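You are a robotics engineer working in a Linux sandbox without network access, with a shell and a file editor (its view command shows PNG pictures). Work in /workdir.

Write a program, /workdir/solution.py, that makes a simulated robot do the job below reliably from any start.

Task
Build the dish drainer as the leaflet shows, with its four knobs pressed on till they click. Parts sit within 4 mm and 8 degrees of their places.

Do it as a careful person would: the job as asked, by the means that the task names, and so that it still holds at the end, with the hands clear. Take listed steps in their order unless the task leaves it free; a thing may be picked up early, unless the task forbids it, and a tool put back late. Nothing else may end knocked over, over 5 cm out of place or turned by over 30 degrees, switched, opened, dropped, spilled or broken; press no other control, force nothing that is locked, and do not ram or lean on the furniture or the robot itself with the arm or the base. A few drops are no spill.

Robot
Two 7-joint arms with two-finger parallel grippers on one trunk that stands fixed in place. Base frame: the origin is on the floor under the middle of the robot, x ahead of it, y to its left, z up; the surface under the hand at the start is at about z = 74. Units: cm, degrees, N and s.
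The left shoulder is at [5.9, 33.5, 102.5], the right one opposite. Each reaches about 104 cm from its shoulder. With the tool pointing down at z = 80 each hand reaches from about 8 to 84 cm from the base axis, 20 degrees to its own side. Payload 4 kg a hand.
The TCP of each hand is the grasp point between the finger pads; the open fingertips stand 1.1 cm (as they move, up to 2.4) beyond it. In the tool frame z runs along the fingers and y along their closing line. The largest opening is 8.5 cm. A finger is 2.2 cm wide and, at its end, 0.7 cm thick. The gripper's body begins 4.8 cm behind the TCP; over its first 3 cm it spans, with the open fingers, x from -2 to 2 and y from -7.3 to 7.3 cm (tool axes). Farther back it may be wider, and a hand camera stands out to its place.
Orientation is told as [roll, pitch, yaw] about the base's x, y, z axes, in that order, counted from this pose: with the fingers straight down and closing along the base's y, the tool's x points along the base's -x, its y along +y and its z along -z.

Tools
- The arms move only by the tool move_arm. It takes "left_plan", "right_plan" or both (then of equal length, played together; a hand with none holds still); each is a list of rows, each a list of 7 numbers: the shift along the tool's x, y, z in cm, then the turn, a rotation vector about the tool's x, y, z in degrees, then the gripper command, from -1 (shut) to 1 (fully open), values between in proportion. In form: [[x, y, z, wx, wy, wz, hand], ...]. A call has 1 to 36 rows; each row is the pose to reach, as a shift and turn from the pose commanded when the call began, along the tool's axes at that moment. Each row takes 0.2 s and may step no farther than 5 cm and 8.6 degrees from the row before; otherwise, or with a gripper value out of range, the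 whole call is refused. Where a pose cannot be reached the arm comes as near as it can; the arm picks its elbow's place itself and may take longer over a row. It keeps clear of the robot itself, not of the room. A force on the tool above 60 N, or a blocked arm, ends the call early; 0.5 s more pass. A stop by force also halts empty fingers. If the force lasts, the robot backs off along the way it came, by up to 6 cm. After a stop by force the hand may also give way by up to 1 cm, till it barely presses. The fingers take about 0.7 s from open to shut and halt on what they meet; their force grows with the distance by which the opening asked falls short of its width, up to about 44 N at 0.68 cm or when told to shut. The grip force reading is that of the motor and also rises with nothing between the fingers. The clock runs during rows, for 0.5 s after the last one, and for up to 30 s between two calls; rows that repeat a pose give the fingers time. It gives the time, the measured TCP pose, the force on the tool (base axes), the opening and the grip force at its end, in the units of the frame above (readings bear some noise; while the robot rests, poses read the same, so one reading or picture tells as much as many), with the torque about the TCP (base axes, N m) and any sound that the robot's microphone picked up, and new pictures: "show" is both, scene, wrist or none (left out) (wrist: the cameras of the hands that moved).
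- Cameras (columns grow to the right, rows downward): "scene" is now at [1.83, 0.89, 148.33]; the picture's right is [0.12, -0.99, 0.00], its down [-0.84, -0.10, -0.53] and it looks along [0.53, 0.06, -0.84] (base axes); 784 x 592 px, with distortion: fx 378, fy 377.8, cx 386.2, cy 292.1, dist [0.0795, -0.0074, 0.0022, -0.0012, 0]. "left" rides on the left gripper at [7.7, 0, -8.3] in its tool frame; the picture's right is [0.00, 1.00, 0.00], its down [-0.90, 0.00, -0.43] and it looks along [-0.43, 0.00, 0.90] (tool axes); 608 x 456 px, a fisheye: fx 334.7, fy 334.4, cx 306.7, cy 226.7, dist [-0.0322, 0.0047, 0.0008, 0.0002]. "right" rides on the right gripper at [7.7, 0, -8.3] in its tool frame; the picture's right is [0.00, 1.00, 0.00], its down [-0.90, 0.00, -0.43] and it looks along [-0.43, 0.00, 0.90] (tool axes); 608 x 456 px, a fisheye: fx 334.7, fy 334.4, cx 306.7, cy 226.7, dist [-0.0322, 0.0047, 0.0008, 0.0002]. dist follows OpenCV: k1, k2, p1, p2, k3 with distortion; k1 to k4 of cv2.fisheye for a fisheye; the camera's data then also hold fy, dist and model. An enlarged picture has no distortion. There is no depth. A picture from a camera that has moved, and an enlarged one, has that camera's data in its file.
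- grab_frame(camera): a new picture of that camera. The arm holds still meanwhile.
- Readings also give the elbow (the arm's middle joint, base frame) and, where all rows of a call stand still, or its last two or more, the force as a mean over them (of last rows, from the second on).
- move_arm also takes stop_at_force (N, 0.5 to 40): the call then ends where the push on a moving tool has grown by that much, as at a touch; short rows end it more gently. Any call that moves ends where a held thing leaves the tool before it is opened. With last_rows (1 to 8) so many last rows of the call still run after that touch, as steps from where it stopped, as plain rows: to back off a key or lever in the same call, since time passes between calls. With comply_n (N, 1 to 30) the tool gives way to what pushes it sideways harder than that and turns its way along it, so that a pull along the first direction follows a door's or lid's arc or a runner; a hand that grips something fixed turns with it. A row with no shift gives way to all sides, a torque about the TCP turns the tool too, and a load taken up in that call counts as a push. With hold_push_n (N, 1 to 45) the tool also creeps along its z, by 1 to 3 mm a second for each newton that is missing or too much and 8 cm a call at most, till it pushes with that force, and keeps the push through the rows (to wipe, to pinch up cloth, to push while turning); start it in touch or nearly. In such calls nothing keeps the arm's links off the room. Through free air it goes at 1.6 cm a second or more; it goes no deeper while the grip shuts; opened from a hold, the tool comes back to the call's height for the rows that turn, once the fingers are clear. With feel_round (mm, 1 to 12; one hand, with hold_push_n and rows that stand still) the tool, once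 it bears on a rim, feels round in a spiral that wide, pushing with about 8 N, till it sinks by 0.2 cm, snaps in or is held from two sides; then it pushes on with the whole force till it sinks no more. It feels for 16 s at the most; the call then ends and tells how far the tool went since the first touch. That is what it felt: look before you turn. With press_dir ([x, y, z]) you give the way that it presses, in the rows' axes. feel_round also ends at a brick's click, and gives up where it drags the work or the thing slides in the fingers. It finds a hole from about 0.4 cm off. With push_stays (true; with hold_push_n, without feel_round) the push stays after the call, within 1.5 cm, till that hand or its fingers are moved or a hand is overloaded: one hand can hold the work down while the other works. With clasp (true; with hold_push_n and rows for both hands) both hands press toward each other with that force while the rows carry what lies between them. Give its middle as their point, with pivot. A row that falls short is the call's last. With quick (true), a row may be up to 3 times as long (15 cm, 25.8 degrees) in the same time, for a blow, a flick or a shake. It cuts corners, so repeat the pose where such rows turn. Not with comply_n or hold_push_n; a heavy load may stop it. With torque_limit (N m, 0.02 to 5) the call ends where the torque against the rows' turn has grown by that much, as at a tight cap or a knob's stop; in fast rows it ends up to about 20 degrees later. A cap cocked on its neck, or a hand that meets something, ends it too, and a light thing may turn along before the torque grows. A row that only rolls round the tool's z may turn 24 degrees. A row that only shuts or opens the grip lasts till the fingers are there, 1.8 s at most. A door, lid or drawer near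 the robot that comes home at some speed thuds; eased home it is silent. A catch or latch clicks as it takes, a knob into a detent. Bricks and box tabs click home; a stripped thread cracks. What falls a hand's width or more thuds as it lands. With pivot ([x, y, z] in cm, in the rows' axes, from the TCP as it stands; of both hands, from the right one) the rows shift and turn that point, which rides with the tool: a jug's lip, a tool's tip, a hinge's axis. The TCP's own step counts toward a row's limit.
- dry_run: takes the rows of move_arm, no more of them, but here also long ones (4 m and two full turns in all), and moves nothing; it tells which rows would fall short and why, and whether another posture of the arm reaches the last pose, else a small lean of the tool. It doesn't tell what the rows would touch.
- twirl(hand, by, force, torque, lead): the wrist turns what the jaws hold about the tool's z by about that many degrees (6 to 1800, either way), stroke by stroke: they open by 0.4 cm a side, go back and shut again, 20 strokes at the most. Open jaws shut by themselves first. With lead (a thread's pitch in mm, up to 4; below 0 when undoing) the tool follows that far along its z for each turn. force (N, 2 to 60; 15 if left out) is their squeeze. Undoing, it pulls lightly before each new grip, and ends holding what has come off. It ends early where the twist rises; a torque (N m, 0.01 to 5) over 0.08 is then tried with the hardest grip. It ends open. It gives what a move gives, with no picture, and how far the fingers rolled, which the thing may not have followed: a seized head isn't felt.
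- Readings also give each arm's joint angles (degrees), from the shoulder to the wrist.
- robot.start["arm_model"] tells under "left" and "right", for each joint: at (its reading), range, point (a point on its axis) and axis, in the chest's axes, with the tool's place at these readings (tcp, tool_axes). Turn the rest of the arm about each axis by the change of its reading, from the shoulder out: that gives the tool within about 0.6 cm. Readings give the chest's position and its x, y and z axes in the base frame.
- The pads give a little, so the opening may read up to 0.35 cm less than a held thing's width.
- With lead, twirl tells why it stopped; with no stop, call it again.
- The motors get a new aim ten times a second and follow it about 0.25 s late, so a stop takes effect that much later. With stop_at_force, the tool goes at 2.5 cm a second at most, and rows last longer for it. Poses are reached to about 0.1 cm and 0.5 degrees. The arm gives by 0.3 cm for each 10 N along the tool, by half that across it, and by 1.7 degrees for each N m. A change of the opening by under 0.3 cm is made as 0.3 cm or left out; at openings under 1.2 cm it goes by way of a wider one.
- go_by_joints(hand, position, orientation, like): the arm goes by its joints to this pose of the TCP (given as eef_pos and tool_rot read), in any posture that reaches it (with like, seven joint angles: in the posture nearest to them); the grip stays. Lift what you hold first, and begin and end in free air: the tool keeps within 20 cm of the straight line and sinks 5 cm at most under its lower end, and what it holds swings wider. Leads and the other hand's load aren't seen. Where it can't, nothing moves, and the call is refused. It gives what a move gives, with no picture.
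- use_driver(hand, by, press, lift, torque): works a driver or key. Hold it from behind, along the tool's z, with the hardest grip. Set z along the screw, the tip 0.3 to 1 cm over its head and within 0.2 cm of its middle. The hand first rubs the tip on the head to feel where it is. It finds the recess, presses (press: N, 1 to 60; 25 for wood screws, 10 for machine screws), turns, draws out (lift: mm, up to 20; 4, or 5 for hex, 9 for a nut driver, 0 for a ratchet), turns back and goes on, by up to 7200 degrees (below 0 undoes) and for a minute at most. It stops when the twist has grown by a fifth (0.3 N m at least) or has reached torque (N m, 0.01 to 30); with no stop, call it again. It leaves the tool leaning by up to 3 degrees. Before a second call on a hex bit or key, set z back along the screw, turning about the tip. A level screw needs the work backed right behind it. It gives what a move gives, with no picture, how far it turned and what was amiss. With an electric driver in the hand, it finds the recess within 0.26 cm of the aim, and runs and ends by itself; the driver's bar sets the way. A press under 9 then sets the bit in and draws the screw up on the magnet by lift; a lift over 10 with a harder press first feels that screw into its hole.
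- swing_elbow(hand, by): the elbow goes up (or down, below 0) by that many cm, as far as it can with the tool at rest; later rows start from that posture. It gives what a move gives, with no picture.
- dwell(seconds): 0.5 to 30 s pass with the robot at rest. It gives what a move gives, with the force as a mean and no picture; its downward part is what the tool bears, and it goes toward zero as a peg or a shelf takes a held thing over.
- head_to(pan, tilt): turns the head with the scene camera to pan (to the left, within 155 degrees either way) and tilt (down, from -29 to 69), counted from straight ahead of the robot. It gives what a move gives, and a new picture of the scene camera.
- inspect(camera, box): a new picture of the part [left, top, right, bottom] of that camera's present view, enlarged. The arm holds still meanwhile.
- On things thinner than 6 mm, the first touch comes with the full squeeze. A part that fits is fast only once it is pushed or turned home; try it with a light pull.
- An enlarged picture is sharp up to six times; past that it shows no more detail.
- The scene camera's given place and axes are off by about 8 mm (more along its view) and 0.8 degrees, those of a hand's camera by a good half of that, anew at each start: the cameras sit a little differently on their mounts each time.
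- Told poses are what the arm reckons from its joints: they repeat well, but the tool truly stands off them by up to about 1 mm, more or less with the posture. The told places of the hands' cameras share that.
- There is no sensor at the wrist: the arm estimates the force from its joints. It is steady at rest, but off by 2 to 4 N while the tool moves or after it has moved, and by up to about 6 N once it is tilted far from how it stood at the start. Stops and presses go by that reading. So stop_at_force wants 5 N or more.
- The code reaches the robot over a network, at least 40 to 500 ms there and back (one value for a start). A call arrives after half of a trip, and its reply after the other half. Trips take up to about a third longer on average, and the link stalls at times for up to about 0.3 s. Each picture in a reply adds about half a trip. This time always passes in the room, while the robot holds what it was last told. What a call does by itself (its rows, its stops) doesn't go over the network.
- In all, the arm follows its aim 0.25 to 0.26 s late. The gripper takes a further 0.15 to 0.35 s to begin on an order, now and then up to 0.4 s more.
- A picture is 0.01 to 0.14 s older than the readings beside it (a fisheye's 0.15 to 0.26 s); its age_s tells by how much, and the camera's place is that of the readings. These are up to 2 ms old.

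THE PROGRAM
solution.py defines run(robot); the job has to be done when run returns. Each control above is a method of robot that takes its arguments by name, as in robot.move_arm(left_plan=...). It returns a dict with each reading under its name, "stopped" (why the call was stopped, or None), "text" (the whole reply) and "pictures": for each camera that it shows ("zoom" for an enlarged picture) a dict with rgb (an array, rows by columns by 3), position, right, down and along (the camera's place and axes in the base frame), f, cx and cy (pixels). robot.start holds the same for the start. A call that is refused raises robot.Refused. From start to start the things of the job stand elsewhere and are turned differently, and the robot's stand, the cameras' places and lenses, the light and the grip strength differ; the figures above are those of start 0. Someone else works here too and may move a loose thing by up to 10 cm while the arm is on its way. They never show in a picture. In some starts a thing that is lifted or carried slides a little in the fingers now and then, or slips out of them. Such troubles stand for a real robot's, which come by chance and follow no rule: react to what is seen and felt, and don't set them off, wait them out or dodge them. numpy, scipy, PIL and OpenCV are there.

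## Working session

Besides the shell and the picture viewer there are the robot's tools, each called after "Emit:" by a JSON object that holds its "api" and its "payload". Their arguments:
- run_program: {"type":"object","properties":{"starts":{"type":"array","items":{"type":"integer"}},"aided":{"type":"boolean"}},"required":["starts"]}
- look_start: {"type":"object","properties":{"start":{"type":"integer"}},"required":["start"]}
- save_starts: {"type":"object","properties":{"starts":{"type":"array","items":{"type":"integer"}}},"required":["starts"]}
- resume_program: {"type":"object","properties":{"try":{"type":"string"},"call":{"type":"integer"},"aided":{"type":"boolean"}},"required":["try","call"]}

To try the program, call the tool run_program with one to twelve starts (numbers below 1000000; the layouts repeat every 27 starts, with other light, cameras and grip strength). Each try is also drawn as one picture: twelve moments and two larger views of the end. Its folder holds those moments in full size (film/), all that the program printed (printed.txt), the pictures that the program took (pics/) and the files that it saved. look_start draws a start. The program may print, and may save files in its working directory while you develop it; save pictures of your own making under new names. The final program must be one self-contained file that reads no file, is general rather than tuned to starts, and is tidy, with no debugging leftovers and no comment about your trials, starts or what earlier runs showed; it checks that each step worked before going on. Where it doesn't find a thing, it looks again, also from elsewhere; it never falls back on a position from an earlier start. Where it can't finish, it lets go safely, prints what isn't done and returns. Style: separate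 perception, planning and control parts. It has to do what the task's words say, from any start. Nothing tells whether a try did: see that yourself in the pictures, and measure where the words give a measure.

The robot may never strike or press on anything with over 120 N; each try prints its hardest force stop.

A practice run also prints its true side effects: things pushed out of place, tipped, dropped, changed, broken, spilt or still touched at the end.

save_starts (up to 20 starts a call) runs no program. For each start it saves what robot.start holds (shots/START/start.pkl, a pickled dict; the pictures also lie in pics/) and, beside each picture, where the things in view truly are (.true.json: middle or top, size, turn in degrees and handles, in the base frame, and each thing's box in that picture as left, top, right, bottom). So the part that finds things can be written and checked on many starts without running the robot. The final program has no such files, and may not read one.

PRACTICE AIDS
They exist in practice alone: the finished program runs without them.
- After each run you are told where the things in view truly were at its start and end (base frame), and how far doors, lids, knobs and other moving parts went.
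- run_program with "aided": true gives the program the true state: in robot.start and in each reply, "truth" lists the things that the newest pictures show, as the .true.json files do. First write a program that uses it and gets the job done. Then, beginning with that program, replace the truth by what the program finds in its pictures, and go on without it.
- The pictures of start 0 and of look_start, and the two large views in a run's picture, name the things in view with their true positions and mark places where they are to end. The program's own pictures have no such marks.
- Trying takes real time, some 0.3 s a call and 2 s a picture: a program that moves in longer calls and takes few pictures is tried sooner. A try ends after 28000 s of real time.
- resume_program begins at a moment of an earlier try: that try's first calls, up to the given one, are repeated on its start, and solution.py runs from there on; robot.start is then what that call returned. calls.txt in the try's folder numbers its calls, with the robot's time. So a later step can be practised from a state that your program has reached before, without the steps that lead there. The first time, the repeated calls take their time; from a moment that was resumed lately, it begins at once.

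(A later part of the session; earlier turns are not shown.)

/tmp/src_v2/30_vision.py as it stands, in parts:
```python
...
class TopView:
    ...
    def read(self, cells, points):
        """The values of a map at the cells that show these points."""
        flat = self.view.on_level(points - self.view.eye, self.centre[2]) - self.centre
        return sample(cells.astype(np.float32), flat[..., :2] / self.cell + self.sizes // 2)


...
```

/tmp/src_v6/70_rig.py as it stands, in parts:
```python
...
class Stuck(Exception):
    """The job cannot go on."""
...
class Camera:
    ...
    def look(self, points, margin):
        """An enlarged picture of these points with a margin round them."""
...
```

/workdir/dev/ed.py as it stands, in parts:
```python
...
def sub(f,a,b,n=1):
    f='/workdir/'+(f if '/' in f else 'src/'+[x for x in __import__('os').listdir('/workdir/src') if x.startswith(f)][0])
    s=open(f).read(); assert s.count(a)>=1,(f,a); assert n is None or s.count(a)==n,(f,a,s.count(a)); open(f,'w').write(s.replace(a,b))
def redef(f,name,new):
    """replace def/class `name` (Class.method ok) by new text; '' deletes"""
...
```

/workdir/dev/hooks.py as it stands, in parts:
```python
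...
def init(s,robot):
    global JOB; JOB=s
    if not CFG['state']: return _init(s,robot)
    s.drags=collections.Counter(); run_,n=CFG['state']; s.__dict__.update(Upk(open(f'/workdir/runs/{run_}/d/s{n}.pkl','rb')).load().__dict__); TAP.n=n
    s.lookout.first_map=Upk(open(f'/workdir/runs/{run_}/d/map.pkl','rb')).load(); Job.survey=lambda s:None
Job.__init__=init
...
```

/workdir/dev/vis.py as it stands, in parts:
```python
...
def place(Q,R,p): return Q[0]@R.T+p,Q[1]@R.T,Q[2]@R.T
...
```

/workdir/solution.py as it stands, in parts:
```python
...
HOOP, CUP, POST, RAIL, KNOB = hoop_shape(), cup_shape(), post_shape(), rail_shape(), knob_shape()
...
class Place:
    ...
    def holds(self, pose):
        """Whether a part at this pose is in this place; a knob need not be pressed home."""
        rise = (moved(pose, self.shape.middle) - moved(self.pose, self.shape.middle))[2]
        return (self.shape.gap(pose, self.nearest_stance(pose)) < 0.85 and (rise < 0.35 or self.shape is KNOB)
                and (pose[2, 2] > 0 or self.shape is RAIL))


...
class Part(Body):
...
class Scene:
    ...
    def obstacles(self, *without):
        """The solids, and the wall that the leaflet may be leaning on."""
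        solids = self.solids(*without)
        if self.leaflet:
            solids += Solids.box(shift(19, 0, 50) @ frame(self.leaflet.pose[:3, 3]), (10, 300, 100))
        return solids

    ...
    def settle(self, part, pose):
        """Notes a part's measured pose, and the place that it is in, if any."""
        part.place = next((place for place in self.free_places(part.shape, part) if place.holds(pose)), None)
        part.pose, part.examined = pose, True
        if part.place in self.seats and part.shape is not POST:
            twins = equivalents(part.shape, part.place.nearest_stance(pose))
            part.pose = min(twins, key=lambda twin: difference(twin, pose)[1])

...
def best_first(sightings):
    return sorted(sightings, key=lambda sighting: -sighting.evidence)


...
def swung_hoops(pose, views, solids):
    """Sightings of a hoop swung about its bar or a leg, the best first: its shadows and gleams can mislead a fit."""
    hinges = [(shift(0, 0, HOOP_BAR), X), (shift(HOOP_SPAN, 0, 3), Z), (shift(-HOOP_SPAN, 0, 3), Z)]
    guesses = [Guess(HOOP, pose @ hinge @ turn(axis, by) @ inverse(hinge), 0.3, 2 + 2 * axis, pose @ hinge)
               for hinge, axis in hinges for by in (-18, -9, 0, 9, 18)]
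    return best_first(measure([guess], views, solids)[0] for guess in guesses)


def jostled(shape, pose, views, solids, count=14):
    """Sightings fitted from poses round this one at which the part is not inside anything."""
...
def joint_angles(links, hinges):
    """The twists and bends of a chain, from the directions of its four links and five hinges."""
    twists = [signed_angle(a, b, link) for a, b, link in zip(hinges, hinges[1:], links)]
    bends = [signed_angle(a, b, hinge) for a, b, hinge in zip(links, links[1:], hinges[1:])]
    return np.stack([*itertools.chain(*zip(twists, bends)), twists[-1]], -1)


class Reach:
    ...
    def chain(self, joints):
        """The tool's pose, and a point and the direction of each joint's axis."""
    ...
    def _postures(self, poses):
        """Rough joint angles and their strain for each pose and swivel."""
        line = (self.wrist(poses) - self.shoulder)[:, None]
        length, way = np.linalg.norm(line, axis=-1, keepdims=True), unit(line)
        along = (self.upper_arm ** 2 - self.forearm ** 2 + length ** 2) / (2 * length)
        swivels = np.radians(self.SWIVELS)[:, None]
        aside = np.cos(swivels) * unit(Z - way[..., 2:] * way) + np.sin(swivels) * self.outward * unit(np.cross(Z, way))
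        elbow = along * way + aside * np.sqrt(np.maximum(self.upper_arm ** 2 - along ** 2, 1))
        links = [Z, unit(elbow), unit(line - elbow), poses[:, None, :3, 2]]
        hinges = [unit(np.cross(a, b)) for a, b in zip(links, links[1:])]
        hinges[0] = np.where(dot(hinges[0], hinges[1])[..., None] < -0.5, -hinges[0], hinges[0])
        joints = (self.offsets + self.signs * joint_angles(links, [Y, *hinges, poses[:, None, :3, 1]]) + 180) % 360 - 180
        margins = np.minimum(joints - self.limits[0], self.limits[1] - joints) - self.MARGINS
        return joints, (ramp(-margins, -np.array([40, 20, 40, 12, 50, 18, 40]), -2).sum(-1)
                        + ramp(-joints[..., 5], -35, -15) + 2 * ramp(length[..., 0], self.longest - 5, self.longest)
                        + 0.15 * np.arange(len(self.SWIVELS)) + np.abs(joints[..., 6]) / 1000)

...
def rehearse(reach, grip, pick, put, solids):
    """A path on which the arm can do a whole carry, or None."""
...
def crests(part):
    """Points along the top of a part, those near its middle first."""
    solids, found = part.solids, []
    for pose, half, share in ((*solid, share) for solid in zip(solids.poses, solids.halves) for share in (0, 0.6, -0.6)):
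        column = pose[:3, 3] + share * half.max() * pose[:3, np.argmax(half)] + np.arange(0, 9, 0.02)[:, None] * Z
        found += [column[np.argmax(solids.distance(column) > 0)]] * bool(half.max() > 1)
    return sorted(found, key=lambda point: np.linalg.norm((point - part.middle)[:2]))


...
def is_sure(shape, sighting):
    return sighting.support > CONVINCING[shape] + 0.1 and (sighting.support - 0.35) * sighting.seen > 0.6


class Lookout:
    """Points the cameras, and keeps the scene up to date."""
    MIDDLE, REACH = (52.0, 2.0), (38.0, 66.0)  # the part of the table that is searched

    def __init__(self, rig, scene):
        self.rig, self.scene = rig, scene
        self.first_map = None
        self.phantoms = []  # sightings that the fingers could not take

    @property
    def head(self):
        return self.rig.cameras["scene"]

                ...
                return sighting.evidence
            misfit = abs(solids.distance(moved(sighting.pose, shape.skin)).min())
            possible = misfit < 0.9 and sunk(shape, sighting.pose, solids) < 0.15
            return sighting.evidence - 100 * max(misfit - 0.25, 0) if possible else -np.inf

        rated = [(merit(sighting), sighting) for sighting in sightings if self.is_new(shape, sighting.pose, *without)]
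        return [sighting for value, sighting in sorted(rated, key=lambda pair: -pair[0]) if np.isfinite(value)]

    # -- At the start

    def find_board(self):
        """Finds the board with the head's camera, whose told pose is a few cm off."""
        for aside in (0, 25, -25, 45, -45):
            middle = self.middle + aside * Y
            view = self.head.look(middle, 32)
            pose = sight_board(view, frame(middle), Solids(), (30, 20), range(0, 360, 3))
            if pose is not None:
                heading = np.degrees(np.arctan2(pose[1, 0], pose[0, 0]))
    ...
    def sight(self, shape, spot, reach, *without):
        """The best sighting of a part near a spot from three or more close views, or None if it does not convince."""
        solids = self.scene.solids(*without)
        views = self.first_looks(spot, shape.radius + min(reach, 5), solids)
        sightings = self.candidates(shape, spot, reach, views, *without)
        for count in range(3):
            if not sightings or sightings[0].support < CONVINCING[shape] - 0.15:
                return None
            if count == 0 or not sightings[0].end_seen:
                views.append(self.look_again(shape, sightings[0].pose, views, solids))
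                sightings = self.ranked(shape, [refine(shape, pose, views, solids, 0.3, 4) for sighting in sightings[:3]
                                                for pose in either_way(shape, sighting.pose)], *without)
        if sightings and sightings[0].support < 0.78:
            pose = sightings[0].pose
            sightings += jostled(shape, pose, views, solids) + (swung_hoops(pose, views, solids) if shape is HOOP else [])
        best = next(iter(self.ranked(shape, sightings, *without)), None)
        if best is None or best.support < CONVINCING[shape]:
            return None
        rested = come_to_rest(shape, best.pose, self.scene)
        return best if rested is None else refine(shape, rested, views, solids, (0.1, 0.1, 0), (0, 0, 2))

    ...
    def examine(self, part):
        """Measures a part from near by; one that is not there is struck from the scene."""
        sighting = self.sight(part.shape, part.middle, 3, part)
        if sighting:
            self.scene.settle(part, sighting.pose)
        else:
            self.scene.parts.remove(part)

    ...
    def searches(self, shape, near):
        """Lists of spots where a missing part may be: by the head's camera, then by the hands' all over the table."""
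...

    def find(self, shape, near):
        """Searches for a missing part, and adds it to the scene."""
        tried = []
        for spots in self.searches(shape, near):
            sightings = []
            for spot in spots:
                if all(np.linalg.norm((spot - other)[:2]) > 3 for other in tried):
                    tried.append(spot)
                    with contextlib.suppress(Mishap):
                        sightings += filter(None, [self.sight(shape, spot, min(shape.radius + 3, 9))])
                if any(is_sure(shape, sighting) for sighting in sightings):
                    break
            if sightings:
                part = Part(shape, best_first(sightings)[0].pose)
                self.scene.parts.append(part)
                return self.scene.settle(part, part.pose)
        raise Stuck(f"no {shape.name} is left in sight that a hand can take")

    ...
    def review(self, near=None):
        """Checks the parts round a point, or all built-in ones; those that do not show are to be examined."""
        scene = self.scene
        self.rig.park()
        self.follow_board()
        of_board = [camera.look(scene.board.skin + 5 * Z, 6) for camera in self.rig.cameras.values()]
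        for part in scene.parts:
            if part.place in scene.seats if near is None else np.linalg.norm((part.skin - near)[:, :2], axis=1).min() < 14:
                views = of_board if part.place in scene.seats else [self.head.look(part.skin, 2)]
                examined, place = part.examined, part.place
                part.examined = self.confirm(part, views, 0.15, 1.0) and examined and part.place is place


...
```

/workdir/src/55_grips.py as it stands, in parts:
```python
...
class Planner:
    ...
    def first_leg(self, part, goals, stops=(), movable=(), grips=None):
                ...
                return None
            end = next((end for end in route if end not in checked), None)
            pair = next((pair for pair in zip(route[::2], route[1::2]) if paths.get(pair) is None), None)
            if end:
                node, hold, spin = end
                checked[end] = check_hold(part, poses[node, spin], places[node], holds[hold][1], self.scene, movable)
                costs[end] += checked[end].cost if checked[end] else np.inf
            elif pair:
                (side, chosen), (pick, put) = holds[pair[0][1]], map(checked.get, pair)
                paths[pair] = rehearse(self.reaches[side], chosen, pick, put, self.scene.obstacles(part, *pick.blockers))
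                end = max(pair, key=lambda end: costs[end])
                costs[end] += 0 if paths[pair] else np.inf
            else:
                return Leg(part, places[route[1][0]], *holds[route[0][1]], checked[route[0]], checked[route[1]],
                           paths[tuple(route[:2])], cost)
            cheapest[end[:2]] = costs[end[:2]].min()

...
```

```bash
cd /workdir; cat > /tmp/e2.py <<'P'
exec(open('/workdir/dev/ed.py').read())
sub('55',"""                (side, chosen), (pick, put) = holds[pair[0][1]], map(checked.get, pair)
                paths[pair] = rehearse(self.reaches[side], chosen, pick, put, self.scene.obstacles(part, *pick.blockers))
""","""                (side, chosen), (pick, put) = holds[pair[0][1]], map(checked.get, pair)
                solids = self.scene.obstacles(part, *pick.blockers)
                paths[pair] = rehearse(self.reaches[side], chosen, pick, put, solids)
""")
sub('75',"""the part of the table that is searched
""","""the part of the table that is searched
    MOST_GUESSES = 4
""")
sub('75',"""        self.phantoms = []  # sightings that the fingers could not take
""","""        self.phantoms = []                    # sightings that the fingers could not take
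        self.guesses = collections.Counter()  # for each shape, how often a doubtful sighting was the best there was
""")
sub('75',"""    # -- At the start
""","""    def is_doubtful(self, shape, sighting):
        places = (place for place in self.scene.rests + self.scene.seats if place.shape is shape)
        return not is_sure(shape, sighting) and not any(place.holds(sighting.pose) for place in places)

    def is_worth_a_try(self, shape, sighting):
        \"\"\"Whether to act on a sighting; doubtful ones get only a few chances.\"\"\"
        doubtful = self.is_doubtful(shape, sighting)
        self.guesses[shape] += doubtful
        return not doubtful or self.guesses[shape] <= self.MOST_GUESSES

    # -- At the start
""")
sub('75',"""        if sighting:
            self.scene.settle(part, sighting.pose)
        else:""","""        if sighting and self.is_worth_a_try(part.shape, sighting):
            self.scene.settle(part, sighting.pose)
        else:""")
redef('75','Lookout.find','''    def find(self, shape, near):
        """Searches for a missing part till a sighting is beyond doubt, and adds the best one to the scene."""
        tried, sightings = [], []
        for spot in itertools.chain.from_iterable(self.searches(shape, near)):
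            if all(np.linalg.norm((spot - other)[:2]) > 3 for other in tried):
                tried.append(spot)
                with contextlib.suppress(Mishap):
                    sightings += filter(None, [self.sight(shape, spot, min(shape.radius + 3, 9))])
            if not all(self.is_doubtful(shape, sighting) for sighting in sightings):
                break
        best = min(best_first(sightings), key=lambda sighting: self.is_doubtful(shape, sighting), default=None)
        if best is None or not self.is_worth_a_try(shape, best):
            raise Stuck(f"no {shape.name} is left in sight that a hand can take")
        part = Part(shape, best.pose)
        self.scene.parts.append(part)
        self.scene.settle(part, part.pose)
''')
sub('75',"""            pose = sightings[0].pose
            sightings += jostled(shape, pose, views, solids) + (swung_hoops(pose, views, solids) if shape is HOOP else [])
""","""            pose = sightings[0].pose
            sightings += jostled(shape, pose, views, solids)
            sightings += swung_hoops(pose, views, solids) if shape is HOOP else []
""")
sub('75',"""            if part.place in scene.seats if near is None else np.linalg.norm((part.skin - near)[:, :2], axis=1).min() < 14:
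                views = of_board if part.place in scene.seats else [self.head.look(part.skin, 2)]
""","""            built_in = part.place in scene.seats
            if built_in if near is None else np.linalg.norm((part.skin - near)[:, :2], axis=1).min() < 14:
                views = of_board if built_in else [self.head.look(part.skin, 2)]
""")
sub('55',"""    for pose, half, share in ((*solid, share) for solid in zip(solids.poses, solids.halves) for share in (0, 0.6, -0.6)):
""","""    for (pose, half), share in itertools.product(zip(solids.poses, solids.halves), (0, 0.6, -0.6)):
""")
sub('50',"""        joints = (self.offsets + self.signs * joint_angles(links, [Y, *hinges, poses[:, None, :3, 1]]) + 180) % 360 - 180
""","""        angles = joint_angles(links, [Y, *hinges, poses[:, None, :3, 1]])
        joints = (self.offsets + self.signs * angles + 180) % 360 - 180
""")
P
python /tmp/e2.py; sed -i 's/s.drags=collections.Counter(); run_,n/run_,n/; s/Job.survey=lambda s:None/Job.survey=lambda s:None; s.lookout.__dict__.setdefault("guesses",collections.Counter())/' dev/hooks.py; dev/build.sh final; awk 'length>120{print FILENAME": "FNR": "length}' solution.py; cat src/70_rig.py
```

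```text
# ======================================================================================
# Control: arms and cameras
# ======================================================================================

class Mishap(Exception):
    """A step did not go as planned; the job looks again and goes on."""


class Slipped(Mishap):
    """The part is no longer in the hand."""


class Stuck(Exception):
    """The job cannot go on."""


class Link:
    """The robot's controls, its latest readings, and the sounds that it has heard."""

    def __init__(self, robot):
        self.robot, self.readings, self.sounds = robot, dict(robot.start), []

    def call(self, control, **arguments):
        try:
            reply = getattr(self.robot, control)(**arguments)
        except self.robot.Refused as refusal:
            raise Mishap(f"the robot refused a call ({refusal})") from None
        self.readings.update((name, value) for name, value in reply.items() if name.startswith(("left", "right")))
        self.sounds += re.findall("snap|click|pop", str(reply.get("heard")))
        return reply

    def heard(self, *sounds):
        """Whether one of these sounds has come since it was last asked for."""
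        count = len(self.sounds)
        self.sounds = [sound for sound in self.sounds if sound not in sounds]
        return len(self.sounds) < count


class Arm:
    """One arm with its gripper."""

    def __init__(self, link, side, reach):
        self.link, self.readings, self.side, self.reach = link, link.readings, side, reach
        self.opening = WIDE_OPEN
        self.held_width = None

    @property
    def pose(self):
        turned = Rotation.from_euler("xyz", self.readings[self.side + "_tool_rot"], degrees=True)
        return frame(self.readings[self.side + "_eef_pos"], turned.as_matrix() @ DOWN)

    @property
    def width(self):
        return self.readings[self.side + "_grip_width"]

    @property
    def joints(self):
        return np.array(self.readings[self.side + "_joint angles"])

    def solids(self, with_camera=True):
        pads, links, body, camera = hand_solids(self.width)
        hand = pads + links + body + (camera if with_camera else Solids())
        return hand.at(self.pose) + self.reach.solids(self.joints)

    def is_at(self, pose, distance=0.5, degrees=2.0):
        return all(np.less(difference(self.pose, pose), (distance, degrees)))

    def _rows(self, poses):
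        command = float(np.clip(2 * self.opening / WIDE_OPEN - 1, -1, 1))
        steps = inverse(self.pose) @ np.array(poses)
        return [[*map(float, step[:3, 3]), *map(float, rotation_vector(step[:3, :3])), command] for step in steps]

    def move(self, poses, opening=None, ask_first=False, **options):
        """Follows poses that lie a row apart, and tells whether it got through them without a stop."""
        self.opening = self.opening if opening is None else opening
        poses = list(poses)
        while poses:
            poses = straight(self.pose, poses[0], 4.5, 8.0) + poses[1:]
            rows = list(itertools.takewhile(lambda row: np.linalg.norm(row[3:6]) < 120, self._rows(poses[:36])))
            plan = {self.side + "_plan": rows}
            if ask_first and "fall short" in self.link.call("dry_run", **plan)["text"]:
                return False
            reply = self.link.call("move_arm", **plan, **options)
            if self.held_width and (self.width < self.held_width - 0.3 or "left the tool" in str(reply["stopped"])):
                self.held_width = None
                raise Slipped("the part slipped out of the fingers")
            if reply["stopped"]:
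                return False
            poses = poses[len(rows):]
        return True

    def go(self, *poses, step=ROW_STEP, **options):
        """Goes in straight lines through these poses."""
        return self.move(through(self.pose, *poses, step=step), **options)

    def swing_to(self, joints):
        """Goes by the joints to a posture, and tells whether it got there."""
        pose = self.reach.chain(joints)[0]
        turned = Rotation.from_matrix(pose[:3, :3] @ DOWN).as_euler("xyz", degrees=True)
        self.link.call("go_by_joints", hand=self.side, position=pose[:3, 3].tolist(), orientation=turned.tolist(),
                       like=joints.tolist())
        return np.abs(self.joints - joints).max() < 20

    def set_fingers(self, opening):
        self.held_width = None
        self.move([self.pose], opening)

    def press_down(self, force, poses=None, **options):
        """Pushes down with a force, standing still or following these poses."""
        down = [float(c) for c in -Z @ self.pose[:3, :3]]
        self.move(poses or [self.pose] * 3, hold_push_n=force, press_dir=down, **options)

    def snap_down(self, *forces):
        """Presses with one force after the other, and tells whether something was heard to snap in."""
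        self.link.heard("snap", "click")
        for force in forces:
            self.press_down(force)
        return self.link.heard("snap", "click")


class Camera:
    """The head's camera or a hand's, giving enlarged pictures of chosen places."""

    def __init__(self, link, name, lens, arms):
        self.link, self.name, self.lens, self.arms = link, name, lens, arms
        self.arm = arms.get(name)
        self.told_mount = inverse(self._carrier()) @ self._told(lens)
        self.correction, self.white = np.eye(4), np.zeros(3)

    def _carrier(self):
        return self.arm.pose if self.arm else np.eye(4)

    @staticmethod
    def _told(picture):
        axes = np.array([picture["right"], picture["down"], picture["along"]], float).T
        return frame(picture["position"], Rotation.from_matrix(axes).as_matrix())

    @property
    def mount(self):
        return self.told_mount @ self.correction

    @property
    def size(self):
        return np.array(self.lens["rgb"].shape[1::-1])

    def _pixels(self, points):
        """Where points lie in the plain picture, near enough for choosing a part to enlarge."""
        local = moved(inverse(self._carrier() @ self.mount), points)
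        off_axis = np.arctan2(np.linalg.norm(local[:, :2], axis=1), local[:, 2])
        radius = off_axis if self.lens["model"] == "fisheye" else np.tan(np.minimum(off_axis, 1.1))
        radius = radius * (1 + self.lens["dist"][0] * radius ** 2)
        return unit(local[:, :2]) * radius[:, None] * self.lens["f"] + (self.lens["cx"], self.lens["cy"])

    def look(self, points, margin):
        """An enlarged picture of these points with a margin round them."""
        points = np.reshape(points, (-1, 3))
        corners = np.concatenate([points + margin * sign * axis for axis in (X, Y, Z) for sign in (-1, 1)])
        pixels = np.clip(self._pixels(corners), 0, self.size)
        half = np.minimum(np.maximum(np.ptp(pixels, axis=0), self.size / 6), self.size) / 2
        middle = np.clip((pixels.min(0) + pixels.max(0)) / 2, half, self.size - half)
        box = [int(edge) for edge in (*(middle - half), *(middle + half))]
        picture = self.link.call("inspect", camera=self.name, box=box)["pictures"]["zoom"]
        told = frame((self._carrier() @ self.told_mount)[:3, 3], self._told(picture)[:3, :3])
        in_front = sum((arm.solids(arm is not self.arm) for arm in self.arms.values()), Solids())
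        return View(picture, told @ self.correction, in_front, self.white)


class Rig:
    """The robot's arms and cameras, moving about in the scene."""

    def __init__(self, robot, scene):
        self.link, self.scene = Link(robot), scene
        self.arms = {side: Arm(self.link, side, reach) for side, reach in reaches_of(robot.start).items()}
        self.cameras = {side: Camera(self.link, side, robot.start["pictures"][side], self.arms) for side in self.arms}

    def open_the_view(self):
        """Takes the hands to the sides, high over the table, and aims the head at it."""
        self.park()
        lens = self.link.call("head_to", pan=0, tilt=58)["pictures"]["scene"]
        self.cameras["scene"] = Camera(self.link, "scene", lens, self.arms)

    def travel(self, arm, pose, opening=None, part=None, solids=None, onward=()):
        """Moves a hand, with the part that it holds, clear of everything to a pose from which it can go onward."""
        solids, width = solids or self.scene.obstacles(part), max(arm.width, opening or 0)
        load = part and moved(inverse(arm.pose), part.skin)
        path = find_path(arm.reach, arm.joints, arm.pose, pose, solids, width, load, onward)
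        if path and arm.move(path, opening, ask_first=True) and arm.is_at(pose):
            return
        detour = None if part else find_swing(arm.reach, arm.joints, arm.pose, pose, solids, width, onward)
        if detour:
            up, postures, down = detour
            if (arm.move(up, opening) and all(map(arm.swing_to, postures))
                    and arm.move(down, ask_first=True) and arm.is_at(pose)):
                return
        raise Mishap("there is no free way for the hand")

    def empty_hands(self):
        """Lowers whatever a hand still holds till it bears, and lets it go."""
        for arm in self.arms.values():
            if arm.held_width:
                arm.go(raised(arm.pose, self.scene.level - arm.pose[2, 3]), step=0.5, stop_at_force=8)
                arm.set_fingers(arm.width + 1.5)
                arm.go(arm.pose @ shift(0, 0, -APPROACH))

    def park(self, but=None, solids=None):
        for arm in self.arms.values():
            if arm is not but and not arm.is_at(arm.reach.parking, 2, 5):
                self.travel(arm, arm.reach.parking, solids=solids)
```

```bash
cd /workdir; rm -rf /tmp/src_v7; cp -r src /tmp/src_v7; cp solution.py /tmp/solution_v7.py; grep -c "DEV ONLY" solution.py; df -h /workdir | tail -1
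```

```text
0
/dev/vda        252G   26G   57G  31% /
```

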